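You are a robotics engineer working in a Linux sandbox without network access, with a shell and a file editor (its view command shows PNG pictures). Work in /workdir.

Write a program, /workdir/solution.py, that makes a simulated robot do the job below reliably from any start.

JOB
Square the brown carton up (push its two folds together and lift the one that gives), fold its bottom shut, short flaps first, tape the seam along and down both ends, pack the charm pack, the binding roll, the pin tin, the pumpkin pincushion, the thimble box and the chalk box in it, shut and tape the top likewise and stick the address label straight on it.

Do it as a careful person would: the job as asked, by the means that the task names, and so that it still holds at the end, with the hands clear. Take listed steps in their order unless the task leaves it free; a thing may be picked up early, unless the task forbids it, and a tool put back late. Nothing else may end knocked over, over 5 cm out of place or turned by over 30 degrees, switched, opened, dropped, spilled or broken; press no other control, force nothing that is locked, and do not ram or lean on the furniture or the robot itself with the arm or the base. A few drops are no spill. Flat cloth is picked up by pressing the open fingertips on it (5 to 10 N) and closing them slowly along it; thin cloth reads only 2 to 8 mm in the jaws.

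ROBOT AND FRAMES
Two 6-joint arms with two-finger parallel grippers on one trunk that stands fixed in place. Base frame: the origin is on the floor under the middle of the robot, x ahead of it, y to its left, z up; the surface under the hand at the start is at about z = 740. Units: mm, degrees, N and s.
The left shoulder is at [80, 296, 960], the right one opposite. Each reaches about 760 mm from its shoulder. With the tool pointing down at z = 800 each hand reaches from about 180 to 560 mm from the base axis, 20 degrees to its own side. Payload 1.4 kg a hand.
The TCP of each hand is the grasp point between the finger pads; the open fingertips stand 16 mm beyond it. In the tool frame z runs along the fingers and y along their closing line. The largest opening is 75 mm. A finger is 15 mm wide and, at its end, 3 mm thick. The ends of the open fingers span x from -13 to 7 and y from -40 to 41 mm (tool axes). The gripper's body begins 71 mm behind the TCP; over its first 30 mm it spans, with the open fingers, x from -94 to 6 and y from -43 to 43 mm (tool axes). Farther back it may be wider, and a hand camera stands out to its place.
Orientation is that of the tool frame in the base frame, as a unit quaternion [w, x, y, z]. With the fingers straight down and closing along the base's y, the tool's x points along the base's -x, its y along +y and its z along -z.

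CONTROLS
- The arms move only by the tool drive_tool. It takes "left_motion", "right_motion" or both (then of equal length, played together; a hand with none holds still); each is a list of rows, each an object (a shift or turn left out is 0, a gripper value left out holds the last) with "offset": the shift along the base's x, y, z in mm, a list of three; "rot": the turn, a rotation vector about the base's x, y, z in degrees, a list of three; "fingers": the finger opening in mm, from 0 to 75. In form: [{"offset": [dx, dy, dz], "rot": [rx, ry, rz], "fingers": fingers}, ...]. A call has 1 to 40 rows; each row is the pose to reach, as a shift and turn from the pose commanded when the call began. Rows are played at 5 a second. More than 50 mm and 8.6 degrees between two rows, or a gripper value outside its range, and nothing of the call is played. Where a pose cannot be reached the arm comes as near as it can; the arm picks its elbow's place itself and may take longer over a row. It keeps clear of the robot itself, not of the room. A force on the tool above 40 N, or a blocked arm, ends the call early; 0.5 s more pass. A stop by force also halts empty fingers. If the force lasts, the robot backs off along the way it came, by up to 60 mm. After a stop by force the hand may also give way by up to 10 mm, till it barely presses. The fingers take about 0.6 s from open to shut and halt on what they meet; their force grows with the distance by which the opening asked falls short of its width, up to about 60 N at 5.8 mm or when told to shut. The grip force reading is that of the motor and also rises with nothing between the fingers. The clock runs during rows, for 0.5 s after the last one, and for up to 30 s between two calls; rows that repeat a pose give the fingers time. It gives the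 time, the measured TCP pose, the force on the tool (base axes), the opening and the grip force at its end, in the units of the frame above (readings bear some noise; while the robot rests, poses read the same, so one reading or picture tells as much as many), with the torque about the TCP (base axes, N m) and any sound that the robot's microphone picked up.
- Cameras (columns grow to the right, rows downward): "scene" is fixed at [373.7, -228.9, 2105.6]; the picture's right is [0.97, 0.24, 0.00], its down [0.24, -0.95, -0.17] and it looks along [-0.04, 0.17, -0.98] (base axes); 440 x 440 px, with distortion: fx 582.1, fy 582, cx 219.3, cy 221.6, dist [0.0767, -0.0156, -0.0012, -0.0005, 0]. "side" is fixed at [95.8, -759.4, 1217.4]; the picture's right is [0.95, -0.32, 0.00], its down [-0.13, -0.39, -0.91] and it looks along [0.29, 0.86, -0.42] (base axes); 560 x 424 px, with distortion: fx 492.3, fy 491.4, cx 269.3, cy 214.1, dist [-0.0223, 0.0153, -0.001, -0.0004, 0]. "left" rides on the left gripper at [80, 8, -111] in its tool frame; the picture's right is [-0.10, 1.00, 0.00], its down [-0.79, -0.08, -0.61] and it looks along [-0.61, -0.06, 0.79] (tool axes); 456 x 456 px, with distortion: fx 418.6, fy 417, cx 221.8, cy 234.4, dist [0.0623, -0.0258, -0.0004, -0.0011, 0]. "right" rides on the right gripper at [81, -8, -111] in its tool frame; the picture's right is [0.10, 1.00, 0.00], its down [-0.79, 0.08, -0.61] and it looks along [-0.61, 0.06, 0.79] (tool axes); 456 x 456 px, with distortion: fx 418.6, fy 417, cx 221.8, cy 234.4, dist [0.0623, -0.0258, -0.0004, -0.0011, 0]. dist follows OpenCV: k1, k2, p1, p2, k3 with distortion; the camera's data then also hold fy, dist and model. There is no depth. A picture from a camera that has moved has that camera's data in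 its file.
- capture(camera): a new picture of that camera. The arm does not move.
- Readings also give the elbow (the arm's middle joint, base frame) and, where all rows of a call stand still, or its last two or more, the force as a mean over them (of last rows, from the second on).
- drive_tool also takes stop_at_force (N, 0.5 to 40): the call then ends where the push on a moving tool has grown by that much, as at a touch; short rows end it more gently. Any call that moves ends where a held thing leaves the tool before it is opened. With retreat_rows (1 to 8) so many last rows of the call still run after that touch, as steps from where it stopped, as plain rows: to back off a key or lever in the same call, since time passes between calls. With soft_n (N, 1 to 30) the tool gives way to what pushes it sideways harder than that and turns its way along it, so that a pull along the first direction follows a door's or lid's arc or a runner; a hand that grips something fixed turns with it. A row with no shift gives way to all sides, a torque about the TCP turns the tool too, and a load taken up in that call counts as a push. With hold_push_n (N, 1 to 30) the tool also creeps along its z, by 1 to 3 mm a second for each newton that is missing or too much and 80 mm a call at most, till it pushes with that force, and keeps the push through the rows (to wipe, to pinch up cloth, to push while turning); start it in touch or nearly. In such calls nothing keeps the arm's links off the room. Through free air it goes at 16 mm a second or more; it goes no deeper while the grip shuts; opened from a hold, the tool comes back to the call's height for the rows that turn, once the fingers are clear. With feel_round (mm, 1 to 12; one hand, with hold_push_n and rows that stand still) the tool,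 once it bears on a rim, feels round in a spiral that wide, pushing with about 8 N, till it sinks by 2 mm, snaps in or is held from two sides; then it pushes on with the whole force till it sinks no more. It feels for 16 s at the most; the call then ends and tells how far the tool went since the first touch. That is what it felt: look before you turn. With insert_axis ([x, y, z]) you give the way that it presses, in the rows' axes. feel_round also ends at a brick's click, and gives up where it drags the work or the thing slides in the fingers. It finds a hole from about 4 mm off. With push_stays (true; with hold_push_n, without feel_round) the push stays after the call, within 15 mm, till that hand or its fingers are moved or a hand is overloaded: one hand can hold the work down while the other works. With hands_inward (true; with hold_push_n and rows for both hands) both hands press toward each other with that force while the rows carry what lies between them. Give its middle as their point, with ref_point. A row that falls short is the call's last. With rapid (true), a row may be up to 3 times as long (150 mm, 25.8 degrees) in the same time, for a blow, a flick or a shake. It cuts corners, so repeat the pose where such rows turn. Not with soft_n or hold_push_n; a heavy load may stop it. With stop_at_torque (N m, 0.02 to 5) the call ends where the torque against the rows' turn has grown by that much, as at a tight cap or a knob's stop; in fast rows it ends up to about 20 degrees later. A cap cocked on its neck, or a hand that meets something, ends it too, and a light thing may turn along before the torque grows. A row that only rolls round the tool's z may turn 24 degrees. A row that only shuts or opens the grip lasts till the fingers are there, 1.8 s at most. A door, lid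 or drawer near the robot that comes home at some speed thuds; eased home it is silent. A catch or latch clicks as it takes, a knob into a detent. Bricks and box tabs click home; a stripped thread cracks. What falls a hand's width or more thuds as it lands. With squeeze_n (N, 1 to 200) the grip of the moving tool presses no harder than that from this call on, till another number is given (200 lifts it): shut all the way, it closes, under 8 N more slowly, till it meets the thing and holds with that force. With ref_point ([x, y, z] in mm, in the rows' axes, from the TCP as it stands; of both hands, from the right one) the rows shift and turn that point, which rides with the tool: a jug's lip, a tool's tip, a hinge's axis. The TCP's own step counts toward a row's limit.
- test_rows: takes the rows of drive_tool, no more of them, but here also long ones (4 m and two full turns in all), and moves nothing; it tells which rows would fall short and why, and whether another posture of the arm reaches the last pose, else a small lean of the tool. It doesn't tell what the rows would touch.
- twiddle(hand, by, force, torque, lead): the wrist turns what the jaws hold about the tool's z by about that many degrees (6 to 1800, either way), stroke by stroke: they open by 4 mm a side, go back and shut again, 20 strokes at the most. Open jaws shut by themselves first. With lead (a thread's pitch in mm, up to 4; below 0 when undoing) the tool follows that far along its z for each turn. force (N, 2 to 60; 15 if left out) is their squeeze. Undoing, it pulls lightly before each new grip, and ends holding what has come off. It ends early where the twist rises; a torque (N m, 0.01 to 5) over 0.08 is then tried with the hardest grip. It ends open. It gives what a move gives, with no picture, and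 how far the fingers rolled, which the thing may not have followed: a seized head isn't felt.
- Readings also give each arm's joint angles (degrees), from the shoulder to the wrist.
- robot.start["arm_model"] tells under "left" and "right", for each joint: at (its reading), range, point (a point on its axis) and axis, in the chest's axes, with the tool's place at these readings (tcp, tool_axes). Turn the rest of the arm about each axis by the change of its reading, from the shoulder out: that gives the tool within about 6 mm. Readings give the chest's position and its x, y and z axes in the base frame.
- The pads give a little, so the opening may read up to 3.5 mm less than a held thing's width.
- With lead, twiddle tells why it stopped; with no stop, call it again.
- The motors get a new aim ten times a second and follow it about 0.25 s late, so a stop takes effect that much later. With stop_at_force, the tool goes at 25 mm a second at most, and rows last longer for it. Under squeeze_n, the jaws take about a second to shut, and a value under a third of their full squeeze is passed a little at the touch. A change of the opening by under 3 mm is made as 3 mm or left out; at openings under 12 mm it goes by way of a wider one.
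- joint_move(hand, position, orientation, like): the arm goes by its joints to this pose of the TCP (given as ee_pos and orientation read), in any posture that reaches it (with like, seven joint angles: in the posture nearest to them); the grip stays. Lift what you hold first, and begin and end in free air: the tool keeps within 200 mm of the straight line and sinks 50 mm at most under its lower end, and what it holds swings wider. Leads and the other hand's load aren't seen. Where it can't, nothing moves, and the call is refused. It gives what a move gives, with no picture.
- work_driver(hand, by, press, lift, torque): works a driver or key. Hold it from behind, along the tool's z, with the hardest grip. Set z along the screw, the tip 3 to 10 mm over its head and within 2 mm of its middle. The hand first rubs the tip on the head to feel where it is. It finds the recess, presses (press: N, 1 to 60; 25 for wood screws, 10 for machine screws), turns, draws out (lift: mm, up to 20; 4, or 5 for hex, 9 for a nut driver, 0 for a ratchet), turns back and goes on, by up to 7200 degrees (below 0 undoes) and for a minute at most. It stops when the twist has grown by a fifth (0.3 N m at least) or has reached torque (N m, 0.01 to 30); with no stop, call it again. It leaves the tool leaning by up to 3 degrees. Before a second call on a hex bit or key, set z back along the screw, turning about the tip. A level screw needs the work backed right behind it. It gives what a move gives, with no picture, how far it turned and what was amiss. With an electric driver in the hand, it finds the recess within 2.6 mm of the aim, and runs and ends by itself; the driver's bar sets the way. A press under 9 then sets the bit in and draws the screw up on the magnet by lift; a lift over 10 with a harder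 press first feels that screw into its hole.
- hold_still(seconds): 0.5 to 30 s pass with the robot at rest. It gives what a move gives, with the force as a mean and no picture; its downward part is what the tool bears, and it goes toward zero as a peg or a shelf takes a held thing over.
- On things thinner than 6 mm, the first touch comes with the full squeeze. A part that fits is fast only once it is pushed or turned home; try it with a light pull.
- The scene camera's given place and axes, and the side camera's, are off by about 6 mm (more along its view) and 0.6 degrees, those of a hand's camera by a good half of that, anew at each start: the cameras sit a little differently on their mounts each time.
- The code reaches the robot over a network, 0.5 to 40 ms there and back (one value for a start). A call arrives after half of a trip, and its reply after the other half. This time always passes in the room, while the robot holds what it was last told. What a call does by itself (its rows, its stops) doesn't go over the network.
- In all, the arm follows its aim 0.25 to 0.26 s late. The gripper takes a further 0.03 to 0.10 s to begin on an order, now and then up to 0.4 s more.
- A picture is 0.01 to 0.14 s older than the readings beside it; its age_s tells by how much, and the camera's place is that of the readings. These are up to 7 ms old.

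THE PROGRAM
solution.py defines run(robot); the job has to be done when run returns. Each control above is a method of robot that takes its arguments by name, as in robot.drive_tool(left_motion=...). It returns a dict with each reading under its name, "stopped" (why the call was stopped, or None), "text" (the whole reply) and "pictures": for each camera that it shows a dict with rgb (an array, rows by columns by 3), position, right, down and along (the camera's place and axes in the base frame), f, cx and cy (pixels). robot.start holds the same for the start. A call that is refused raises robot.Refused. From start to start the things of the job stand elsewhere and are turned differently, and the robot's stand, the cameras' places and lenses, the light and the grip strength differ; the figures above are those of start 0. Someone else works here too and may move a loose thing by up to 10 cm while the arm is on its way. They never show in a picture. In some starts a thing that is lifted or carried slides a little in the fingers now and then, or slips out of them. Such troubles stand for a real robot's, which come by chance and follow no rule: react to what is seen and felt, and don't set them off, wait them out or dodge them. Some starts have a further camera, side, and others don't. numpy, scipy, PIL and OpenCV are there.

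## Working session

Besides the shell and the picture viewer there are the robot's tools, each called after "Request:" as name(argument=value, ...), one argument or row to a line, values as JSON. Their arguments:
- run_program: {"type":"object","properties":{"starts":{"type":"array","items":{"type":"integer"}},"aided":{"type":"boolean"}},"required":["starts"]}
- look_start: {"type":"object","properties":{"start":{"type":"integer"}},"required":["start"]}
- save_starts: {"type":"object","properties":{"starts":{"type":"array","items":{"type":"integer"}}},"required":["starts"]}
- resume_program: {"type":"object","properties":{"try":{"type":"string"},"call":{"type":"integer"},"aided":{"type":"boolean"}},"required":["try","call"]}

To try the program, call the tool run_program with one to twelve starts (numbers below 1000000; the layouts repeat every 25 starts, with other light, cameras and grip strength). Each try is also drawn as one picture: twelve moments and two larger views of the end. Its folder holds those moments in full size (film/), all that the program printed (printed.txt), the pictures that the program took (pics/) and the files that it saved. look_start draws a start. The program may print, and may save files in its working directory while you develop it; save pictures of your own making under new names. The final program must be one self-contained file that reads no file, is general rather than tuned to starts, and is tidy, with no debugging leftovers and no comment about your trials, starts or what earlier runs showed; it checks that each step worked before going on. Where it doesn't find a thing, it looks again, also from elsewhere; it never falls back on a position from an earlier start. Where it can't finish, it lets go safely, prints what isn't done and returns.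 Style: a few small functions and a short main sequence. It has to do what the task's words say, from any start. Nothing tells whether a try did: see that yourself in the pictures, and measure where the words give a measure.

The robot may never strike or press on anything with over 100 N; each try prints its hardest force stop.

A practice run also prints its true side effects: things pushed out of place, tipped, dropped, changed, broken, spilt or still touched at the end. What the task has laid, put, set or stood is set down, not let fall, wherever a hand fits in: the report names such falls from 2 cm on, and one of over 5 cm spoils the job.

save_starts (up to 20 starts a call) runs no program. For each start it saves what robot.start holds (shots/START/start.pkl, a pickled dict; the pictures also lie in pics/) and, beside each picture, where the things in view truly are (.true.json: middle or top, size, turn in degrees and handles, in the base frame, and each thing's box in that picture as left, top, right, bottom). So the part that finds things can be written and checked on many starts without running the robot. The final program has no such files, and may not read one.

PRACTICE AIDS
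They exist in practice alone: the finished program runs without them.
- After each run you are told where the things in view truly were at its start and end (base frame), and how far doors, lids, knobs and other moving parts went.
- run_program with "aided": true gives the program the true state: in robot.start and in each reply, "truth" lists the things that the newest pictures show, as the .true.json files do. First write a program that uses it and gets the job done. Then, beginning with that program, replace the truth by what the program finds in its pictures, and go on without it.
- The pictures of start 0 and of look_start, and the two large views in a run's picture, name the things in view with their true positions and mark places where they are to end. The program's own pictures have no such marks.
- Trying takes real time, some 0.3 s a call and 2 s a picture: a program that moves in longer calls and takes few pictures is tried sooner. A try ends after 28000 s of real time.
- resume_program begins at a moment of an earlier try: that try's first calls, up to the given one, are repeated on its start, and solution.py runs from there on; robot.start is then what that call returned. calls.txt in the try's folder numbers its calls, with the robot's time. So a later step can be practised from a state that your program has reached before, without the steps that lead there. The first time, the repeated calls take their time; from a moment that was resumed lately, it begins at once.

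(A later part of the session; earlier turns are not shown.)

```bash
cd /workdir && cat src/sight.py src/tape.py
```

```text
# ---------------------------------------------------------------- pictures

def disc(radius):
    return cv2.getStructuringElement(cv2.MORPH_ELLIPSE, (2 * radius + 1,) * 2)


class View:
    """A picture, with where its camera and the arms stood."""

    def __init__(self, g, name):
        if name in SIDE:
            g.wait(0.5)
        picture = g.robot.capture(camera=name)["pictures"][name]
        self.name, self.rgb = name, np.asarray(picture["rgb"], np.uint8)
        self.lens = np.array([[picture["f"], 0, picture["cx"]], [0, picture.get("fy", picture["f"]), picture["cy"]], [0, 0, 1]])
        self.dist = np.array(picture.get("dist", np.zeros(5)), float)
        axes_given = Rotation.from_matrix(np.column_stack([picture[k] for k in ("right", "down", "along")]))
        self.mount = (g.arms[name].read.inv() if name in SIDE else Pose()) * Pose(picture["position"], axes_given.as_matrix())
        self.stood = {hand: (arm.q, arm.width) for hand, arm in g.arms.items()}
        self.place(g)
        self.mask(g)

    def place(self, g):
        """Puts the camera where it truly is."""
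        arm = g.arms.get(self.name)
        carrier, errors = (arm.true(self.stood[arm.name][0]), arm.errors[9:]) if arm else (Pose(), g.errors)
        self.pose = carrier * Pose(self.mount.p + errors[:3], rotmat(errors[3:]) @ self.mount.R)

    def mask(self, g):
        """Marks the pixels that the robot leaves in sight and that have the table behind them."""
        free = np.ones(self.rgb.shape[:2], np.uint8)
        if g.table is not None:
            rays = (self.rays(np.dstack(np.indices(free.shape)[::-1])) @ self.pose.R.T).reshape(*free.shape, 3)
            ground = self.pose.p + rays * (TABLE - self.pose.p[2]) / np.minimum(rays[..., 2:], -0.01)
            free = cv2.remap(cv2.erode(g.table, disc(3)), np.float32((ground - GRID[0, 0])[..., 1::-1] / 4), None, cv2.INTER_NEAREST)
        for hand, (q, width) in self.stood.items():
            points, radii = arm_balls(g.arms[hand], g.arms[hand].true(q), width)
            for pixel, radius, depth in zip(self.pixels(points), radii, (points - self.pose.p) @ self.pose.R[:, 2]):
                if depth > radius + 25:
                    spare = 4 if hand == self.name else 15
                    cv2.circle(free, pixel.astype(int), int(self.lens[0, 0] * (radius + spare) / depth), 0, -1)
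        self.free = free > 0
        if self.name in SIDE:
            self.free[int(0.84 * len(free)):] = False

    def pixels(self, points):
        p = (np.asarray(points, float) - self.pose.p) @ self.pose.R
        xy = np.clip(p[..., :2] / np.maximum(p[..., 2:], 1), -20, 20)
        r = np.minimum((xy * xy).sum(-1, keepdims=True), 1)
        k1, k2, p1, p2, k3 = self.dist
        xy = xy * (1 + r * (k1 + r * (k2 + r * k3)) + 2 * xy @ vec([p2], [p1])) + r * vec(p2, p1)
        return xy * self.lens.diagonal()[:2] + self.lens[:2, 2]

    def rays(self, pixels):
        """Directions through pixels, in the camera's axes."""
        xy = cv2.undistortPoints(np.asarray(pixels, float).reshape(-1, 1, 2), self.lens, self.dist).reshape(-1, 2)
        rays = np.column_stack([xy, np.ones(len(xy))])
        return rays / np.linalg.norm(rays, axis=1, keepdims=True)

    def colours(self):
        """For each pixel the logarithms of red and of blue over green, and of brightness, less those of the table."""
        light = np.log(cv2.GaussianBlur(self.rgb.astype(np.float32), (0, 0), 0.6) + 2)
        colours = np.dstack([light[..., ::2] - light[..., 1:2], light[..., 1]])
        table = vec(-0.13, -0.34, 4.6)
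        green = colours[(np.abs(colours - table) < (0.1, 0.15, 0.9)).all(2)]
        return colours - np.float32(np.median(green, 0) if len(green) > 2000 else table)

    def outline(self, solids, spare=0):
        """The pixels that convex solids cover, and so many more round them."""
        covered = np.zeros(self.free.shape, np.uint8)
        for solid in solids:
            cv2.fillConvexPoly(covered, cv2.convexHull(np.int32(self.pixels(solid) * 16)), 1, shift=4)
        return cv2.dilate(covered, disc(spare)) > 0

    def sample(self, image, points):
        """What an image laid over this picture holds at a grid of points."""
        return cv2.remap(image.astype(np.float32), self.pixels(points).astype(np.float32), None, cv2.INTER_LINEAR)

    def shows(self, points, hidden, spare=1):
        """Which of a grid of points are in sight past the robot and some solids."""
        return self.sample(self.free & ~self.outline(hidden, spare), points)


def look(g, point, hands=SIDE, turn=0, distance=380):
    """Pictures of a point from above and from the hands, each from its own side or from so many degrees further round."""
    views = []
    for hand in [hand for hand in hands if norm(point - shoulder(hand)) < 820]:
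        arm, surroundings = g.arms[hand], (g.blocks(), (), partner(g, hand))
        lens, sight = vec(80, 0, -111), vec(-sin(30), 0, cos(30))
        wanted = rotmat((heading(point - shoulder(hand)) + turn - 12 * SIDE[hand]) * Z) @ vec(cos(48), 0, -sin(48))

        def rate(pose):
            nearer = distance - norm(pose * lens - point)
            yield 25 - 16 * norm(pose.R @ sight - wanted) - nearer / 15 - norm(joints(hand, pose)[0] - arm.motors) / 40
            yield room(arm, pose, 75, *surroundings)

        options = [Pose(point - R @ (far * sight + lens), R) for far in range(distance, 280, -50) for R in attitudes(hand, point, range(20, 96, 15))]
        travel(g, hand, best(options, rate)[0], None if len(arm.held) else 75)
        views.append(View(g, hand))
        arm.idle = True
    views.insert(0, View(g, "scene"))
    notice_moves(g, views)
    return views


def like(sample, tolerances):
    """A tone: it rates colours from 1 near a sample down to -1 beyond the tolerances."""
    return lambda colours: np.clip(2.5 * (1 - np.linalg.norm((colours - np.float32(sample)) / np.float32(tolerances), axis=2)), -1, 1)


GRID = np.dstack([*np.mgrid[100:1000:4.0, -900:500:4.0], np.full((225, 350), TABLE)])  # the table's plane


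def spot(views, tone, shape, height, yaws, hidden=(), within=True):
    """Where on the table a shape stands out best in a tone, as x, y and yaw, and how well, up to 1."""
    total, count = -0.3, 0.3
    for view in views:
        shown = view.shows(GRID + height * Z, hidden)
        total, count = total + shown * tone(view.sample(view.colours, GRID + height * Z)), count + shown
    ratings = []
    for yaw in yaws:
        stamp = np.zeros((111, 111), np.float32)
        for solid in shape((0, 0, yaw)):
            cv2.fillConvexPoly(stamp, cv2.convexHull(np.int32(solid[:, 1::-1] / 4 + 55.5)), 1)
        ring = cv2.dilate(stamp, disc(4)) - cv2.dilate(stamp, disc(1))
        ratings.append(np.where(within, cv2.filter2D(total / count, -1, stamp / stamp.sum() - ring / ring.sum()) / 2, -1))
    k, i, j = np.unravel_index(np.argmax(ratings), np.shape(ratings))
    return vec(*GRID[i, j, :2], yaws[k]), ratings[k][i, j]


class Pane:
    """The part of a picture round some solids, as a tone at an even scale."""

    def __init__(self, view, tone, solids, hidden, margin, grain):
        points = np.concatenate(solids)
        size = max(100, (points.mean(0) - view.pose.p) @ view.pose.R[:, 2]) / view.lens[0, 0]
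        pixels, end = view.pixels(points), np.array(view.free.shape[::-1])
        self.low = np.clip(pixels.min(0) - margin / size, 0, end - 4).astype(int)
        high = np.clip(pixels.max(0) + margin / size, self.low + 4, end).astype(int)
        self.view, self.zoom = view, size / grain
        tones = (tone(view.colours) * (view.free & ~view.outline(hidden, 1)))[self.low[1]:high[1], self.low[0]:high[0]]
        self.tones = cv2.resize(np.float32(tones), None, fx=self.zoom, fy=self.zoom)

    def cover(self, solids):
        covered = np.zeros(self.tones.shape, np.uint8)
        for corners in np.int32(((self.view.pixels(solids) - self.low + 0.5) * self.zoom - 0.5) * 16):
            cv2.fillConvexPoly(covered, cv2.convexHull(corners), 1, shift=4)
        return covered

    def score(self, solids):
        covered = self.cover(solids)
        return cv2.mean(self.tones, covered)[0] * cv2.countNonZero(covered)

    def sides(self, solids):
        """The sum and the count of the tones seen just inside an outline, and of those just outside it."""
        covered = self.cover(solids)
        bands = [self.tones[band] for band in (covered > cv2.erode(covered, disc(5)), covered < cv2.dilate(covered, disc(5)))]
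        return np.array([(band.sum(), np.count_nonzero(band)) for band in bands])


def fit(views, tone, shape, start, spread, hidden=(), grain=1.0):
    """The numbers near start with which a shape's outline best covers a tone, and its contrast there, up to 1."""
    start, spread = np.array(start, float), np.array(spread, float)
    panes = [Pane(view, tone, shape(start), hidden, 25 + 3 * spread[0], grain) for view in views]
    panes = sorted(panes, key=lambda pane: -pane.sides(shape(start))[1, 1] / max(pane.zoom, 1))[:4]
    rng, middle, scatter = np.random.default_rng(0), np.zeros(len(start)), np.eye(len(start))
    for _ in range(10 + 3 * np.count_nonzero(spread)):
        steps = rng.multivariate_normal(0 * middle, scatter, 24)
        scores = [sum(pane.score(solids) for pane in panes) - 5 * x @ x for x in middle + steps for solids in [shape(start + x * spread)]]
        steps = steps[np.argsort(scores)[-6:]]
        middle, scatter = middle + steps.mean(0), 0.6 * scatter + 0.4 * steps.T @ steps / 6
    numbers = start + middle * spread
    sums, counts = sum(pane.sides(shape(numbers)) for pane in panes).T
    return numbers, sums / (counts + 50) @ (0.5, -0.5)


# ---------------------------------------------------------------- calibration

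SURVEY = {
    "left": ((-25, 0, 135, 70, 40, 5), (10, 30, 85, 80, 35, 25), (30, -25, 150, 10, 75, 95), (20, 10, 80, 65, 80, 80),
             (40, -20, 105, 75, 100, 25), (25, 5, 130, -15, 90, -100), (45, -10, 150, -10, 125, -95), (25, 30, 60, 80, 95, -90)),
    "right": ((0, 30, 95, 75, 40, 40), (-25, -5, 135, 35, 35, 65), (10, -15, 125, 30, 100, 95), (50, -25, 110, 75, 95, 60),
              (30, 20, 115, 15, 145, -80), (20, 0, 145, -20, 130, -95), (30, -20, 130, 30, 85, -80), (-20, 25, 60, 70, 75, -100))}


def features(view):
    """Rays to the distinct spots of a picture, and their descriptors."""
    grey = cv2.cvtColor(view.rgb, cv2.COLOR_RGB2GRAY)
    sift = cv2.SIFT_create(contrastThreshold=0.012 * grey.mean() / 100)
    spots, codes = sift.detectAndCompute(grey, view.free.astype(np.uint8))
    if len(spots) < 3:
        return np.tile(Z, (3, 1)), np.zeros((3, 128))
    return view.rays(np.array([s.pt for s in spots]) - 0.25), np.sqrt(codes / codes.sum(1, keepdims=True))


def matches(views):
    """For each spot seen in two pictures, the numbers of both and its ray in each."""
    found = []
    for (i, (rays, codes)), (j, (others, theirs)) in itertools.combinations(enumerate(map(features, views)), 2):
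        apart = cdist(codes, theirs)
        nearest, (first, second) = apart.argmin(1), np.sort(apart, 1)[:, :2].T
        good = np.flatnonzero((first < np.minimum(0.75 * second, 0.5)) & (apart.argmin(0)[nearest] == np.arange(len(codes))))
        found += [((i, j), (rays[k], others[nearest[k]])) for k in good if len(good) >= 4]
    if len(found) < 50:
        raise Failed("the cameras show too little to calibrate the arms")
    return [np.array(column) for column in zip(*found)]


def calibrate(g, views, pairs, touches=()):
    """Finds the errors of arms and cameras that make matching rays meet and put the touches on the table."""
    numbers, rays = pairs
    spread = np.array(([0.7] * 3 + [3] * 3 + [15] * 3 + [3] * 3 + [0.3] * 3) * 2 + [6] * 3 + [0.5] * 3)

    def misses(errors):
        g.left.errors, g.right.errors, g.errors = np.split(errors, [15, 30])
        for view in views:
            view.place(g)
        p, R = (np.array(a)[numbers] for a in zip(*((v.pose.p, v.pose.R) for v in views)))
        d = np.einsum("nkij,nkj->nki", R, rays)
        normals = np.cross(p[:, 1:] - p[:, :1], d)
        heights = [lowest(arm.true(q), 0) - TABLE for arm, q in touches]
        return np.append(420 * (normals[:, 0] * d[:, 1]).sum(1) / np.linalg.norm(normals, axis=(1, 2)), heights)

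    errors = np.concatenate([g.left.errors, g.right.errors, g.errors])
    for scale in (2, 1, 1) if touches else (40, 40, 20, 20, 10, 10, 5, 5, 3, 2, 2, 1, 1):
        miss = misses(errors)
        slopes = np.column_stack([(misses(errors + step) - miss) / 0.01 for step in 0.01 * np.eye(36)])
        weights = np.where(np.arange(len(miss)) < len(rays), (scale + miss ** 2 / scale) ** -2, 1)
        errors = errors - np.linalg.solve(slopes.T * weights @ slopes + np.diag(spread ** -2), slopes.T * weights @ miss + errors / spread ** 2)
    agreeing = (np.abs(misses(errors)) < 1).sum()
    for view in views:
        view.mask(g)
    for arm in g.arms.values():
        arm.goal = arm.true(joints(arm.name, arm.aim)[0])
    return agreeing


def survey(g):
    """Pictures from above and from many postures of both arms."""
    g.play({hand: [(arm.pose + 40 * Z, 0 * Z), (PARK[hand], 0 * Z)] for hand, arm in g.arms.items()}, dict(left=75, right=75))
    views = [View(g, "scene")]
    for postures in zip(*SURVEY.values()):
        g.play({hand: [(forward(hand, q)[0], 0 * Z)] for hand, q in zip(SURVEY, postures)})
        views += [View(g, hand) for hand in SIDE]
    return views


# ---------------------------------------------------------------- taping

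TAPING = Pose((-52, -17, 30), axes(vec(sin(10), 0, -cos(10)), X))  # the grasp of the gun, with the camera over its roll
ROLLER = vec(141, -50, 29)


def heard(g, sound):
    return re.search(rf"\b{sound}\b", g.reply["text"]) is not None


def turn_gun(g):
    """Lays the gun down beside the work spot, turned so that the right hand can grasp it for taping."""
    def slack(frame):
        yield g.right.margin(frame * TAPING) - 3
        yield apart(bulk("gun", frame), work_space(g))
        yield from reaching(g, "right", "gun", frame, TAPING)

    def rate(frame):
        yield 14 - np.dot(gun.gap(frame), (1 / 40, 1 / 60))
        yield from slack(frame)
        yield from reaching(g, "right", "gun", frame, grasps("gun", 0)[0])
        yield 50 * on_table(g, frame * vec((-50, 0, 0), (30, 70, 0), (30, -60, 0))) - 30
        yield apart(bulk("gun", frame), g.blocks("gun"))

    for _ in range(3):
        gun = g.frames["gun"] or locate(g, "gun")
        if min(slack(gun)) > -3:
            return
        frames = [upright(gun.p + (x, y, 0), yaw) for x in range(-160, 121, 20) for y in range(-140, 101, 20) for yaw in range(0, 121, 8)]
        frame, rating = best(frames, rate)
        log("rest", np.round(frame.p - gun.p)[:2], heading(frame.R[:, 0]), rating)
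        check(rating > -3, "there is no room to turn the gun")
        shift(g, "gun", [frame])
    raise Failed("the gun cannot be grasped for taping")


def rolling(rim, along, height, turn):
    """The right hand with the gun's roller over the seam; a positive turn lets the handle trail. Either way it points a little to the near side."""
    past_elbow = np.clip(heading(rim.inv() * shoulder("left")) - 88, 0, 12)
    R = rotmat(np.interp(turn, (-54, 0, 42), (past_elbow, 0, -5)) * Z) @ rotmat(turn * X) @ np.column_stack([-Z, -Y, -X])
    return rim * Pose((0, along, height), R) * Pose(-ROLLER) * TAPING


def roll(g, stations, ahead=0, down=0, speed=40):
    """Takes the roller through some stations with a push, which the left hand backs along the seam; tells whether tape came off."""
    arm, rim = g.right, g.carton.rim
    push, poses = vec(0, ahead, -down), [rolling(rim, *station) for station in stations]
    pushes = dict(right=rim.R @ push, left=g.left.push * Z - 0.7 * ahead * rim.R[:, 1])
    target, ripped = poses[-1] * arm.point, False
    for _ in range(4):
        g.move(speed=speed, spin=25, push=pushes, right=poses, left=g.left.goal)
        ripped, miss = ripped or heard(g, "rip"), (target - arm.pose * arm.point) @ rim.R
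        log("roll", stations[-1], np.round(-miss), np.round(arm.force @ rim.R))
        check(norm(miss) < 28, "the roller has left its way")
        if norm(miss[push == 0]) < 4.5:
            break
        poses = [arm.goal + rim.R @ (0.9 * miss * (push == 0))]
    return ripped


def bear_down(g, force):
    """Holds the carton to the table with the left hand, pressing lightly at first to feel that it is there."""
    for push in (max(6, -g.left.push[2]), force):
        g.move(push=dict(left=-push * Z), left=g.left.goal)
        check(norm(g.left.lag) < 16, "the left hand finds no hold on the carton")


def lift_off(g):
    """Takes the left hand off the carton, parting the fingers first so that their tips come free of the card."""
    g.move(left=g.left.goal)
    g.grip(left=36)
    g.move(left=g.left.goal + g.carton.rim.R @ (0, 32, 28))
    park(g, "left")


def hold_seam(g):
    """Presses both long flaps shut with the left hand, a fingertip on each."""
    def pose(height, lean=50):
        return tip(g.carton.rim * vec(0, 40, height), g.carton.leaning(-88, lean))

    ajar = min(g.carton.flaps[::2]) < 70
    travel(g, "left", pose(75), 75)
    for height, width in ((40, 58), (26, 36), (13, 28), (5, 28)):
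        g.lead("left", [pose(height)], near=5)
        state(g, "seam %.0f" % norm(g.left.push))
        check(height > 20 or not ajar or norm(g.left.push) > 2, "the fingers have missed the flaps")
        g.grip(left=width)
    g.move(push=dict(left=g.left.push - 3 * Z), left=max((pose(5, lean) for lean in range(32, 45, 3)), key=lambda steep: min(0, g.left.margin(steep))))
    bear_down(g, 17)
    state(g, "seam held", True)
    believe(g, g.carton.but(flaps=(90,) * 4))


def hold_aside(g):
    """Holds the carton down on the far side of the seam, clear of the gun's way over its left end."""
    rim, blocks = g.carton.rim, g.things["carton"]
    way = [arm_balls(g.right, rolling(rim, *station), 22) for station in ((60, 14, -54), (115, 14, -54), (113, -45, -54), (120, -45, -35))]
    way = [np.concatenate(column) for column in zip(*way)]
    options = [tip(rim * vec(46, 62, 3), R) for R in attitudes("left", rim.p, range(20, 66, 9), range(-90, 16, 15)) if sticks(R, Z)]

    def rate(pose):
        yield g.left.margin(pose * Pose(-25 * Z) + 10 * Z) + 5
        yield joints("left", pose)[0][2] - 60  # a bent elbow stays clear of the gun's handle
        yield room(g.left, pose, 0, (), blocks)
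        yield between([column[16:] for column in arm_balls(g.left, pose, 0)], way)

    pose, rating = best(options, rate)
    log("aside", pose.R[:, 2] @ rim.R * 10, rating)
    travel(g, "left", pose * Pose(-25 * Z) + 10 * Z, 0)
    g.move(speed=50, left=pose)
    bear_down(g, 12)


def lay_tape(g):
    """Rolls tape up the right end of the carton, along the seam and down the left end, and cuts it; tells whether all of it stuck."""
    travel(g, "right", rolling(g.carton.rim, -140, -20, 42))
    roll(g, [(-122, -42, 42)], speed=60)
    stuck = [roll(g, [(-116, -43, 42), (-116, -41, 42), (-116, -11, 42)], ahead=6.5, speed=20)]
    state(g, "wall", True)
    believe(g, g.carton.but(rim=g.carton.rim * Pose(-g.right.lag @ g.carton.rim.R * Y / 2)))
    roll(g, [(-119, -10, 42), (-118, 10, 35), (-105, 19, 20), (-90, 17, 5)])
    stuck.append(roll(g, [(-86, 13, 5), (-58, 13, 5)], ahead=1, down=7, speed=30))
    state(g, "mid", True)
    lift_off(g)
    roll(g, [(10, 13, -10), (50, 14, -54)], down=7, speed=30)
    hold_aside(g)
    stuck.append(roll(g, [(92, 14, -54)], down=7))
    state(g, "end", True)
    roll(g, [(98, 16, -54), (113, 16, -54), (122, 10, -54)])
    roll(g, [(123, -10, -54)])
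    stuck.append(roll(g, [(115, -10, -54), (115, -12, -54), (115, -43, -54)], ahead=-7, speed=20))
    state(g, "down", True)
    for turn in (-45, -35, -25, -15):
        g.move(spin=25, push=dict(right=g.right.push), right=rolling(g.carton.rim, 115, -44, turn))
        if heard(g, "snap"):
            break
    roll(g, [(117, -44, turn), (140, -44, turn)])
    state(g, "taped %s" % stuck, True)
    lift_off(g)
    return all(stuck)


def tape(g):
    """Tapes the folded flaps at the rim shut, and lays the gun down where it was taken from."""
    bring_back(g)
    turn_gun(g)
    pick(g, "gun", lambda frame: ("right", TAPING))
    g.right.point = TAPING.inv() * ROLLER
    track(g, g.carton, hands=["left"], skew=1)
    hold_seam(g)
    stuck = lay_tape(g)
    g.right.point = FINGERTIPS
    put(g, "right", g.frames["gun"])
    flaps = track(g, g.carton, g.carton.folded({FAR: 50, NEAR: 50}), skew=1).flaps
    check(stuck and min(flaps) > 75, "the tape does not hold")
```

```bash
cd /workdir && cat src/carton.py; cat mk sm lg; (nohup python3 -u dry.py 'steps(g,1,tries=False)' > dry_all.txt 2>&1 &)
```

```text
# ---------------------------------------------------------------- the carton

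FAR, LEFT, NEAR, RIGHT = range(4)  # its walls and flaps; far and near are the long ones


@dataclasses.dataclass
class Carton:
    """The opened carton. Its rim frame lies in the end that is worked on: z out of it, x through the far wall."""
    rim: Pose
    skew: float = 0  # degrees out of square
    flaps: tuple = (0, 0, 0, 0)  # how far those at the rim are folded in
    foot: float = 0  # and those at the other end

    def but(self, **changes):
        return dataclasses.replace(self, **changes)

    def folded(self, angles):
        return self.but(flaps=[angles.get(k, angle) for k, angle in enumerate(self.flaps)])

    @property
    def height(self):
        return 104 + 68 * cos(self.foot)

    @property
    def stands(self):
        return self.rim.R[2, 2] > 0.9

    def hinge(self, k):
        """The frame on a flap's crease, with x outward."""
        s = 1 if k < 2 else -1
        if k % 2:
            return self.rim * upright((0, 102 * s, -4), 90 * k + self.skew)
        return self.rim * upright(72 * s * vec(cos(self.skew), sin(self.skew), 0), 90 * k)

    def flap(self, k, angle):
        return self.hinge(k) * Pose(R=rotmat(-angle * Y))

    def blocks(self):
        blocks = []
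        for k, angle in enumerate(self.flaps):
            hinge, wide, deep = self.hinge(k), (200, 140)[k % 2], (102, 94)[k % 2]
            blocks += [Block(hinge * Pose(-deep / 2 * Z), (4, wide + 4, deep)),
                       Block(hinge * Pose(R=rotmat(-angle * Y)) * Pose(35 * Z), (4, wide - 2, 70)),
                       Block(hinge * Pose(-deep * Z, rotmat(self.foot * Y)) * Pose(-35 * Z), (4, wide - 2, 70))]
        return blocks

    def changed(self, numbers):
        """The carton shifted and turned on the table, skewed, and with its flaps folded further."""
        x, y, yaw, skew, *folds = numbers
        middle = self.rim * (-51 * Z)
        sink = 72 * (cos(self.skew + skew) - cos(self.skew)) * self.rim.R[2, 0]
        return self.but(rim=upright(middle + (x, y, sink), yaw) * (self.rim + -middle), skew=self.skew + skew, flaps=np.add(self.flaps, folds).clip(-8, 95))

    def leaning(self, turn, lean):
        """Tool axes that lean from upright toward a heading in the rim frame."""
        return self.rim.R @ rotmat(turn * Z) @ rotmat(-lean * Y) @ DOWN


def believe(g, carton, *doubts):
    g.carton, g.doubts, g.things["carton"] = carton, doubts, carton.blocks()
    return carton


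def track(g, *guesses, hands=SIDE, skew=4, bent=()):
    """Looks at the carton and fits each guess to the pictures, with the flaps that may be bent; gives the first unless another is clearly better."""
    believe(g, *guesses)
    views = []
    for turn, wide, least in ((0, 40, 0.38), (45, 80, 0.3), (-45, 60, 0.25)):
        views += look(g, np.mean(solids(g.things["carton"]), (0, 1)), hands, turn, 450)
        hidden, fits = solids(g.blocks("carton")), []
        for carton in guesses:
            for spread, grain in (((wide, wide, wide / 3, skew, 0, 0, 0, 0), 3), ((5, 5, 3, skew / 2, *10 * np.isin(range(4), bent)), 0.8)):
                numbers, contrast = fit(views, card, lambda n: solids(carton.changed(n).blocks()), np.zeros(8), spread, hidden, grain)
                carton = carton.changed(numbers)
            fits.append((contrast - 0.03 * len(fits), carton))
        contrast, carton = max(fits, key=lambda pair: pair[0])
        state(g, "track %s skew %.0f flaps %s %s" % (DEV.off(carton), carton.skew, np.round(carton.flaps), ["%.2f" % f[0] for f in fits]))
        if contrast > least:
            return believe(g, carton)
    raise Failed("the carton is not to be seen")


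def tube(flat, angle):
    """The carton that lies where the flat one did, with its short walls raised by an angle."""
    return Carton(flat * Pose((-51, 70 - 72 * cos(angle), 2 + 72 * sin(angle)), rotmat(-90 * Y)), angle - 90)


def work_spot(g):
    """The place on the table where both hands can best work on the carton, with its seam toward the left shoulder."""
    fixed = clearance(g, g.blocks("carton", "gun", *GOODS), brink=44)
    handy = 3 * np.minimum(fixed, 138) + 1.5 * np.minimum(clearance(g, g.things["gun"], brink=200), 135) - away((446, -190))
    place = GRID.reshape(-1, 3)[handy.argmax()]
    return upright(place, heading(shoulder("left") - place) - 94)


def work_space(g):
    """The room that the carton takes as it is stood up and turned over."""
    return [Block(g.spot * Pose(40 * Z), (220, 235, 80))]


# ---------------------------------------------------------------- squaring up

def at_folds(flat, x, lift=0, height=7):
    """The hands at the two folds of the flat carton, the right one on its arc as that fold rises by an angle."""
    left = tip(vec(x, 173, 3.5), rotmat(-39 * X) @ DOWN)
    radius = np.interp(lift, (30, 60), (140, 132))
    right = tip(vec(x, -36 - radius * cos(lift), height + 1.5 + radius * sin(lift)), axes(vec(0, 0.15, -1), Y))
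    return dict(left=flat * left, right=flat * right)


def astride(flat, angle):
    """The right hand with its fingers 50 mm apart, one on either side of the raised fold."""
    lean = min(30, 87 - angle / 2)
    slope = min(90 - angle, lean)
    fold = vec(0, -30 - 144 * cos(angle), 5 + 144 * sin(angle))
    return flat * tip(fold + 25 * vec(0, cos(lean) + 2 * sin(lean) * sin(slope) / cos(slope), -sin(lean)), rotmat(lean * X) @ rotmat(-28 * Y) @ DOWN)


def swept(flat, there):
    """The room that the flat carton takes as it slides to another place and is folded over to the left there."""
    slide = [block for share in (1, 0.6, 0.3) for block in bulk("carton", flat.toward(there, share)) if there is not flat]
    return [Block(there * Pose(172 * Y, rotmat(27 * X)) * Pose((0, 70, 40)), (242, 140, 80)), *slide]


def plan_squaring(g, flat):
    """Where the flat carton is to lie, and where along its folds the hands are to push."""
    fixed = g.blocks("carton", *GOODS)
    crowding = min(0, apart(g.things["carton"], fixed) - 8)

    def slack(there, x):
        yield ((there * (70 * Y))[0] - 335) / 5
        yield 50 * on_table(g, there * vec((-60, -170, 0), (-60, 185, 0))) - 30
        for lift in (0, 90):
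            yield from (room(g.arms[hand], pose + there.R @ (0, 8 * SIDE[hand], 2), 10, fixed) for hand, pose in at_folds(there, x, lift).items())
        wedge, *slide = swept(flat, there)
        yield from (apart([block], fixed) - crowding for block in slide)
        yield apart(g.things["label"], [wedge]) + 5

    def rate(option):
        cost, there, x = option
        yield 12 - cost / 50
        yield from (spare * (2.5 if there is flat else 1) for spare in slack(there, x))
        yield 12 - cost / 50 - len(in_way(g, swept(flat, there)))

    places = [placed(numbers) for numbers in itertools.product(range(340, 521, 15), range(-330, -59, 10), range(-8, 21, 4))]
    moves = [(0, flat)] + [(50 + np.dot(flat.gap(there), (0.4, 1.5)), there) for there in places]
    options = sorted(((cost + abs(x), there, x) for cost, there in moves for x in (0, -30)), key=lambda option: option[0])
    (_, there, x), rating = best(options, rate)
    log("squaring", np.round(there.p - flat.p)[:2], there.gap(flat)[1], x, rating)
    check(rating > -3, "there is no room to square the carton up")
    return there, x


def still_there(g, flat):
    """Makes sure, with the hands over it, that the flat carton has not been moved."""
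    shift, contrast = fit([View(g, name) for name in ("scene", *SIDE)], card, lambda n: flat * (FLAT(n) - TABLE * Z), np.zeros(3), (15, 15, 5), solids(g.blocks("carton")), 1.5)
    log("still", shift, "%.2f" % contrast)
    check(norm(shift) < 14 and contrast > 0.12, "the carton has been moved")


def drag(g, flat, there, force=8):
    """Slides the flat carton along the table under the open fingertips of both hands."""
    def pull(way):
        return force * (0.45 * unit(way[-1].p - way[-2].p) - Z)

    def rate(arm, option):
        number, way = option
        yield 15 - number / 12
        yield from (room(arm, pose, 50, *surroundings) for pose in (way[0] + 40 * Z, *way, way[-1] + 40 * Z))
        yield off_body(arm, arm.command(way[-1], pull(way))) + 2

    ways = {}
    for hand, s in SIDE.items():
        surroundings = g.blocks("carton"), g.things["carton"], partner(g, hand)
        tracks = [[flat.toward(there, share) * vec(x, s * y, 11 - s) for share in np.linspace(0, 1, 6)] for y in (110, 70) for x in (-30, -70, 20)]
        options = [[tip(p, attitudes(hand, p, [lean], [turn], [turn])[0]) for p in track]
                   for lean in (15, 25, 0, 35, 45) for turn in (0, 30, -30) for track in tracks]
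        (number, ways[hand]), rating = best(enumerate(options), functools.partial(rate, g.arms[hand]))
        log("drag", number, rating)
        check(rating > -3, f"the {hand} hand has no room to slide the carton")
        travel(g, hand, ways[hand][0] + 40 * Z, 50)
    still_there(g, flat)
    g.move(speed=80, **{hand: way[0] for hand, way in ways.items()})
    g.move(push=dict.fromkeys(SIDE, -force * Z), **{hand: way[0] for hand, way in ways.items()})
    g.move(speed=40, push={hand: pull(way) for hand, way in ways.items()}, **ways)
    state(g, "dragged")
    g.move(speed=80, **{hand: [g.arms[hand].pose, way[-1] + 40 * Z] for hand, way in ways.items()})
    g.left.idle = g.right.idle = True


def raise_fold(g, flat, x, height):
    """Pushes the two folds together and lifts the right one; tells whether it gives, and then the left hand stays at its fold."""
    across, start = flat.R[:, 1], at_folds(flat, x, 0, height)

    def squeeze(force, *angles):
        g.move(speed=45, push=dict(left=-force * across - (4 + force / 12) * Z, right=force * across),
               left=start["left"], right=[at_folds(flat, x, angle, height)["right"] for angle in angles])
        state(g, "fold %d %.0f" % (angles[-1], g.right.lag @ across))
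        return abs(g.right.lag @ across) < 14

    for hand, s in SIDE.items():
        travel(g, hand, start[hand] + 8 * s * across + 70 * Z, 20 * (hand == "right"))
    still_there(g, flat)
    g.move(speed=80, **{hand: start[hand] + 8 * s * across + 8 * Z for hand, s in SIDE.items()})
    push = dict(left=-2 * Z, right=g.right.lag * Z / g.right.give(Z))
    g.move(speed=30, push=push, **{hand: [start[hand] + 8 * s * across, start[hand]] for hand, s in SIDE.items()})
    if squeeze(6, 0) and squeeze(18, 0) and squeeze(18, 12):
        if squeeze(6, 20, 30, 45):
            squeeze(2, 60, 75, 90)
            squeeze(0.5, 70, 50)
            g.move(speed=80, right=[g.right.goal + -45 * across, g.right.goal + (60 * Z - 60 * across)])
            return True
        squeeze(6, 30, 12, 0)
    g.move(speed=80, **{hand: [start[hand] + 15 * s * across + lift * Z for lift in (5, 70)] for hand, s in SIDE.items()})
    g.left.idle = g.right.idle = True
    return False


def open_flat(g):
    """Opens the flat carton part of the way."""
    heights, g.carton, g.spot = itertools.cycle((7, 9, 5, 11)), None, work_spot(g)
    for _ in range(10):
        flat = locate(g, "carton")
        there, x = plan_squaring(g, flat)
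        if make_room(g, swept(flat, there) + work_space(g)):
            continue
        if there is not flat:
            drag(g, flat, there)
            note(g, "carton", there)
        elif raise_fold(g, flat, x, next(heights)):
            return check(track(g, tube(flat, 45), tube(flat, 4), hands=["right"], skew=10).skew > -70, "the carton falls flat again")
    raise Failed("the carton does not open")


def square_up(g):
    """Holds the raised fold so far past upright that the carton springs back to square."""
    carton = g.carton
    flat = carton.rim * tube(Pose(), carton.skew + 90).rim.inv()
    first, across = carton.skew + 90, flat.R[:, 1]
    travel(g, "right", astride(flat, first) * Pose(-50 * Z) + -12 * across, 50)
    g.move(speed=60, right=astride(flat, first) + -12 * across)
    g.play(dict(right=[(astride(flat, angle), 2.5 * across - np.interp(angle, (70, 100), (0, 6)) * Z) for angle in np.linspace(first, 100, 12)]))
    g.move(push=dict(right=across - 8 * Z), right=astride(flat, 100), left=g.left.goal)
    state(g, "astride", True)
    g.move(left=[g.left.goal + (15 * across + 30 * Z), g.left.goal + (110 * across + 130 * Z)])
    park(g, "left")
    g.move(speed=60, push=dict(right=-4 * Z), right=[astride(flat, angle) for angle in (115, 130, 139)])
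    g.wait(12)
    state(g, "over", True)
    g.move(speed=60, right=[astride(flat, 120), astride(flat, 100) + 40 * Z, astride(flat, 90) + 80 * Z])
    check(abs(track(g, tube(flat, 88), skew=10).skew) < 6, "the carton does not stay square")


# ---------------------------------------------------------------- folding the flaps

def pinching(carton, k, along, R):
    """The grasp of a flap, in its own frame, by a hand that has these axes while the flap is upright."""
    return carton.flap(k, 0).inv() * tip(carton.flap(k, 0) * vec(0, along, 46 + carton.flaps[k] / 8), R)


def take_flap(g, hand, k, along, R):
    """Grips a flap, to work on it at its crease; gives the hand's pose for any angle of it."""
    carton, arm = g.carton, g.arms[hand]
    grasp = pinching(carton, k, along, R)
    pose = carton.flap(k, carton.flaps[k]) * grasp
    travel(g, hand, pose * Pose(-45 * Z), 45 - carton.flaps[k] / 5)
    g.move(speed=80, **{hand: pose})
    g.grip(rows=4, squeeze=35, **{hand: 0})
    check(1 < arm.width < 6, "the flap is not in the fingers")
    arm.point = grasp.inv() * (along * Y)
    return lambda angle: carton.flap(k, angle) * grasp


def leave_flap(g, hand):
    arm = g.arms[hand]
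    g.move(**{hand: arm.pose})
    g.grip(**{hand: 28})
    arm.point = FINGERTIPS
    g.move(speed=80, **{hand: arm.goal * Pose(-55 * Z)})


def bring_back(g):
    """Slides the standing carton back to the work spot by a long flap, if it has strayed; gives the carton."""
    carton = g.carton
    there = carton.but(rim=g.spot + carton.height * Z)
    if np.all(carton.rim.gap(there.rim) < vec(24, 8)) or min(carton.flaps[::2]) > 65:
        return carton

    def rate(option):
        hand, k, along, R = option
        for each, out in itertools.product((carton, there), (0, 45)):
            pose = each.flap(k, each.flaps[k]) * pinching(carton, k, along, R) * Pose(-out * Z)
            yield room(g.arms[hand], pose, 45, g.blocks("carton"), np.delete(each.blocks(), 3 * k + 1).tolist())

    options = [(hand, k, s * along * (1 - k), carton.leaning(-90 * s, lean)) for hand, s in SIDE.items() for k in (FAR, NEAR)
               for along, lean in ((0, 0), (30, 20), (45, 35), (70, 52), (82, 66), (82, 74))]
    (hand, k, *hold), rating = best(options, rate)
    log("bring back", *carton.rim.gap(there.rim), hand, k, hold[0], rating)
    if rating < 2 and np.all(carton.rim.gap(there.rim) < vec(34, 11)):
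        return carton
    check(rating > -4, "no hand can fetch the carton back")
    held = take_flap(g, hand, k, *hold)
    g.move(speed=50, **{hand: there.rim * carton.rim.inv() * held(carton.flaps[k]) + 2 * Z})
    leave_flap(g, hand)
    return track(g, there)


def fold_short_flap(g, k):
    """Bends a short flap in by the right hand's grip, then pushes it past level with the upper finger till its crease has set."""
    carton, s = bring_back(g), 2 - k
    if carton.flaps[k] > 60:
        return
    held = take_flap(g, "right", k, 20 * s, carton.leaning(carton.skew, 20))

    def pressing(angle, width=48):
        R = held(np.interp(angle, (52, 75, 126), (52, 40, 14))).R
        return tip(carton.flap(k, angle) * vec(2, 20 * s, 47), R) * Pose(-width / 2 * s * Y)

    g.move(spin=25, push=dict(right=-3 * Z), right=[held(angle) for angle in np.linspace(carton.flaps[k], 52, 4)])
    believe(g, carton.folded({k: 25}))
    g.right.point = FINGERTIPS + 24 * s * Y
    g.move(push=dict(right=-6 * Z), right=held(52))
    state(g, "bent", True)
    for angle, width, force in ((55, 32, 6), (70, 48, 4)):
        g.move(push=dict(right=-force * Z), fingers=dict(right=width), right=pressing(angle, width))
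    state(g, "opened", True)
    for angle in (85, 100, 112, 125):
        g.lead("right", [pressing(angle)], [-unit(carton.flap(k, angle).R[:, 0] + 2 * Z)])
        believe(g, carton.folded({k: 50}))
        state(g, "crease %d %.0f" % (angle, norm(g.right.push)), angle > 120)
    g.wait(12)
    g.move(speed=60, right=[pressing(112), pressing(85), pressing(85) + 75 * Z])
    g.right.point = FINGERTIPS
    check(track(g, carton.folded({k: 72}), carton.folded({k: 10})).flaps[k] > 60, "the short flap does not stay folded")


def bridge(g):
    """Holds both short flaps down under the backs of the right fingers; gives the pose from which the hand came."""
    carton, keel = g.carton, vec(-52, 0, -13)
    above, *pressing = (Pose(carton.rim * vec(-4, 0, height), rotmat(-15 * carton.rim.R[:, 1]) @ carton.leaning(-90, lean)) * Pose(-keel)
                        for height, lean in ((80, -24), (25, -35), (10, -35), (-4, -35)))
    travel(g, "right", above, 0)
    g.right.point = keel
    g.lead("right", pressing, near=3)
    state(g, "bridge %.0f" % norm(g.right.push), True)
    return above


def fold_long_flap(g, k):
    """Bends a long flap in by the left hand's grip, over the short ones, and holds it till its crease has set."""
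    carton = bring_back(g)
    above = bridge(g) if max(carton.flaps[::2]) < 25 else None
    held = take_flap(g, "left", k, 82 * (1 - k), carton.leaning(-90, 72 if k == FAR else 66))

    def wrist_up(angle):
        """The hand on the flap, with its wrist raised where it would otherwise be aimed at the robot's body."""
        poses = [tip(held(angle) * FINGERTIPS, rotmat(rise * carton.rim.R[:, 0]) @ held(angle).R) for rise in range(0, 19, 3)]
        return max(poses, key=lambda pose: min(4, g.left.margin(pose), off_body(g.left, g.left.command(pose, -8 * Z))))

    g.move(spin=25, push=dict(left=-8 * Z), left=[held(angle) for angle in np.linspace(carton.flaps[k], 38, 3)])
    believe(g, carton.folded({k: 20}))
    state(g, "half", True)
    check(g.left.width < 9, "the long flap jams on the short ones")
    if above:
        g.move(speed=80, right=above)
        g.right.point, g.right.idle = FINGERTIPS, True
    g.move(spin=25, push=dict(left=-8 * Z), left=[wrist_up(53), wrist_up(66), wrist_up(79)])
    state(g, "bent w%d" % g.left.width, True)
    g.wait(15)
    g.move(push=dict(left=-3 * Z), left=[wrist_up(62), held(45)])
    leave_flap(g, "left")
    check(track(g, carton.folded({k: 43}), bent=[k]).flaps[k] > 30, "the long flap does not stay folded")


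# ---------------------------------------------------------------- standing up and turning over

def lay_down(g):
    """Clamps the taped carton between the open left fingers and the right fingertips, and turns it onto its far wall."""
    if g.carton.foot:
        return
    carton, ground, hub = g.carton, g.spot * upright(-20 * X, -12), Pose((-20, 0, -52))
    hubs = [carton.rim * hub, *(ground * Pose((a / 3, 0, 121 * cos(a) + 94 * sin(a) + 3 * sin(2 * a)), rotmat(a * Y)) for a in range(0, 91, 15))]
    turning = [carton.but(rim=frame * hub.inv()).blocks() for frame in hubs]
    choices = dict(left=[(12 - pitch / 2, rotmat(spin * Y) @ axes(-Y, -Z) @ rotmat(pitch * Y)) for spin in range(-75, 31, 15) for pitch in range(0, 21, 5)],
                   right=[(12 * R[:, 2] @ ground.R[:, 1], R) for R in attitudes("right", ground.p, range(32, 91, 8), range(0, 121, 8), range(-105, 106, 15))])

    def way(hand, R):
        stations = [(hubs[0], 135), *((frame, 105) for frame in hubs), (hubs[-1], 135)]
        return [tip(frame * (SIDE[hand] * y * Y), frame.R @ R if hand == "left" else R) for frame, y in stations]

    def rate(hand, option):
        yield option[0]
        for pose, blocks in zip(way(hand, option[1]), [turning[0], *turning, turning[-1]]):
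            yield room(g.arms[hand], pose, 70 * (hand == "left"), g.blocks("carton"), blocks)

    ways = {}
    for hand in SIDE:
        (liking, R), rating = best(choices[hand], functools.partial(rate, hand))
        log("flank", liking, np.round((R if hand == "left" else ground.R.T @ R)[1] * 10), rating)
        check(rating > -3, "there is no room beside the carton")
        ways[hand] = way(hand, R)
        travel(g, hand, ways[hand][0], 70 * (hand == "left"))
    lying = Carton(hubs[-1] * hub.inv() * Pose(-104 * Z, rotmat(180 * Y)), foot=90)
    believe(g, carton, lying)
    g.move(speed=40, **{hand: poses[1] for hand, poses in ways.items()})
    for force, first, last in ((4, 1, 3), (8, 2, 6), (8, 6, -1)):
        push = {hand: -force * s * ground.R[:, 1] for hand, s in SIDE.items()}
        g.move(speed=40, spin=20, push=push, **{hand: poses[first:last] for hand, poses in ways.items()})
        state(g, "rolled", True)
    g.move(speed=60, **{hand: poses[-2:] for hand, poses in ways.items()})
    check(track(g, lying, carton, skew=0).foot, "the carton has not rolled over")


def stand_up(g):
    """Raises the lying carton by its upper flap and stands it on the work spot."""
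    if g.carton.stands:
        return
    carton, body = g.carton, Pose((74, 0, g.carton.height))
    standing = carton.but(rim=g.spot + carton.height * Z)
    start, end = carton.rim * (Pose(R=rotmat(-90 * Y)) * body).inv(), g.spot * Pose(-74 * X)

    def way(pitch, slant, camera):
        R = axes(vec(0, sin(slant), -cos(slant)), camera * vec(0, cos(slant), sin(slant)))

        def hold(ground, tilt, deep=28, ahead=0, below=25):
            """The hand on the flap of the tilted carton, by how deep in and how far below it the lower finger is."""
            edge = ground * Pose(R=rotmat((tilt - 90) * Y)) * body * Pose((72, 0, 70))
            return edge * Pose((-below, 0, -deep), rotmat(ahead * Y)) * tip(25 * X, R)

        return [hold(start, 0, -30, pitch, 12), hold(start, 0, 13, pitch, 16), hold(start, pitch / 2, 21, pitch / 2, 2), hold(start, pitch),
                *(hold(start.toward(end, s) + 32 * Z, pitch + (72 - pitch) * s) for s in (0, 0.33, 0.67, 1)), hold(end + Z, 72),
                hold(end, 90, 30, -18, 29), hold(end, 90, -15, -18, 29)]

    def rate(option):
        hand, pitch, slant, camera = option
        yield 20 - abs(slant) / 8 - (pitch - 30) / 2
        for k, pose in enumerate(way(pitch, slant, camera)):
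            yield room(g.arms[hand], pose, 50, g.blocks("carton"), carton.blocks()[3:] if k < 2 else ())

    (hand, *choice), rating = best(itertools.product(SIDE, (30, 40, 50), range(-70, 71, 10), (1, -1)), rate)
    poses = way(*choice)
    log("stand", hand[0], *choice, rating)
    check(rating > 0, "no hand can raise the carton")
    park(g, OTHER[hand])
    travel(g, hand, poses[0], 50)
    g.move(speed=60, **{hand: poses[1:4]})
    g.grip(rows=4, squeeze=30, **{hand: 0})
    state(g, "gripped", True)
    check(g.arms[hand].width > 1, "the flap is not in the fingers")
    believe(g, standing, carton)
    g.move(speed=80, **{hand: poses[4:9]})
    g.grip(**{hand: 35})
    g.move(speed=60, **{hand: poses[9:]})
    check(track(g, standing, carton).stands, "the carton does not stand")
#!/usr/bin/env python3
# mk files... [@run:call]   (dev build);  mk final
import sys,pickle,base64,glob,os,py_compile,re
os.chdir('/workdir')
fs=[a for a in sys.argv[1:] if a[0]!='@' and a!='final']
core=[f'src/{n}.py' for n in 'base plan sight things carton tape goods main'.split() if os.path.exists(f'src/{n}.py')]
if 'final' in sys.argv:
    s=''.join(l for f in core for l in open(f) if not re.match(r'\s*(log|state|side)\(',l))
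else: s=''.join(open(f).read() for f in core+['src/dev.py']+fs)
for a in sys.argv[1:]:
    if a[0]=='@':
        r,c,*k=a[1:].split(':'); d=glob.glob(f'runs/{r}*')[0] if '_' not in r else f'runs/{r.replace("_","_start")}'; f=open(d+'/states.bin','rb'); S={}
        try:
            while 1: n,b=pickle.load(f); S[n]=b
        except EOFError: pass
        s+='\nRESUME = (%s, %r)\n'%(c,base64.b64encode(S[int((k or [c])[0])])); print(d)
open('solution.py','w').write(s); py_compile.compile('solution.py',doraise=True)
#!/bin/bash
# sm [run]: troubles of each start of the newest run_program call
cd /workdir; N=${1:-$(ls -dt runs/*/ | head -1 | cut -d/ -f2 | cut -d_ -f1)}
for R in runs/${N}_*/; do echo "== ${R:5} $(date -r $R/calls.txt +%H:%M) $(tail -1 $R/calls.txt | cut -d' ' -f1-3) $(tail -1 $R/printed.txt | cut -c1-40)"
[ -f $R/log.txt ] && awk '/^STEP/{s=$2" "$3" "$4} /^ *#[0-9]/{n=$1} /^TROUBLE/{$1="";print "  "s" "n":"$0}' $R/log.txt | cut -c1-130 || grep Trouble $R/printed.txt; done
#!/bin/bash
# lg [from-pattern] [start]: logs of the newest run_program call
cd /workdir; N=$(ls -dt runs/*/ | head -1 | cut -d/ -f2 | cut -d_ -f1)
for R in runs/${N}_*${2:+start$2}/; do echo "== $R"; sed -n "/${1:-.}/,\$p" $R/log.txt | sed 's/\. / /g; s/\.\]/]/g' | cut -c1-220; done
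```

```bash
cd /workdir && sleep 420; cat dry_all.txt | cut -c1-200
```

```text
0 FAILED the carton does not open in steps>open_flat still [0 0 0] 100
1 FAILED same 
2 FAILED same 
3 FAILED same 
4 FAILED same 
5 FAILED same 
6 FAILED same 
7 FAILED same 
8 FAILED same 
9 FAILED same 
10 FAILED same 
11 FAILED same 
12 FAILED same 
13 FAILED same 
14 FAILED same 
15 FAILED same 
16 FAILED same 
17 FAILED same 
18 FAILED same 
19 FAILED same 
20 FAILED same 
21 FAILED same 
22 FAILED same 
23 FAILED same 
24 FAILED same 
low: 
max s/calls/pics/cpu [321 181  65  62]
```

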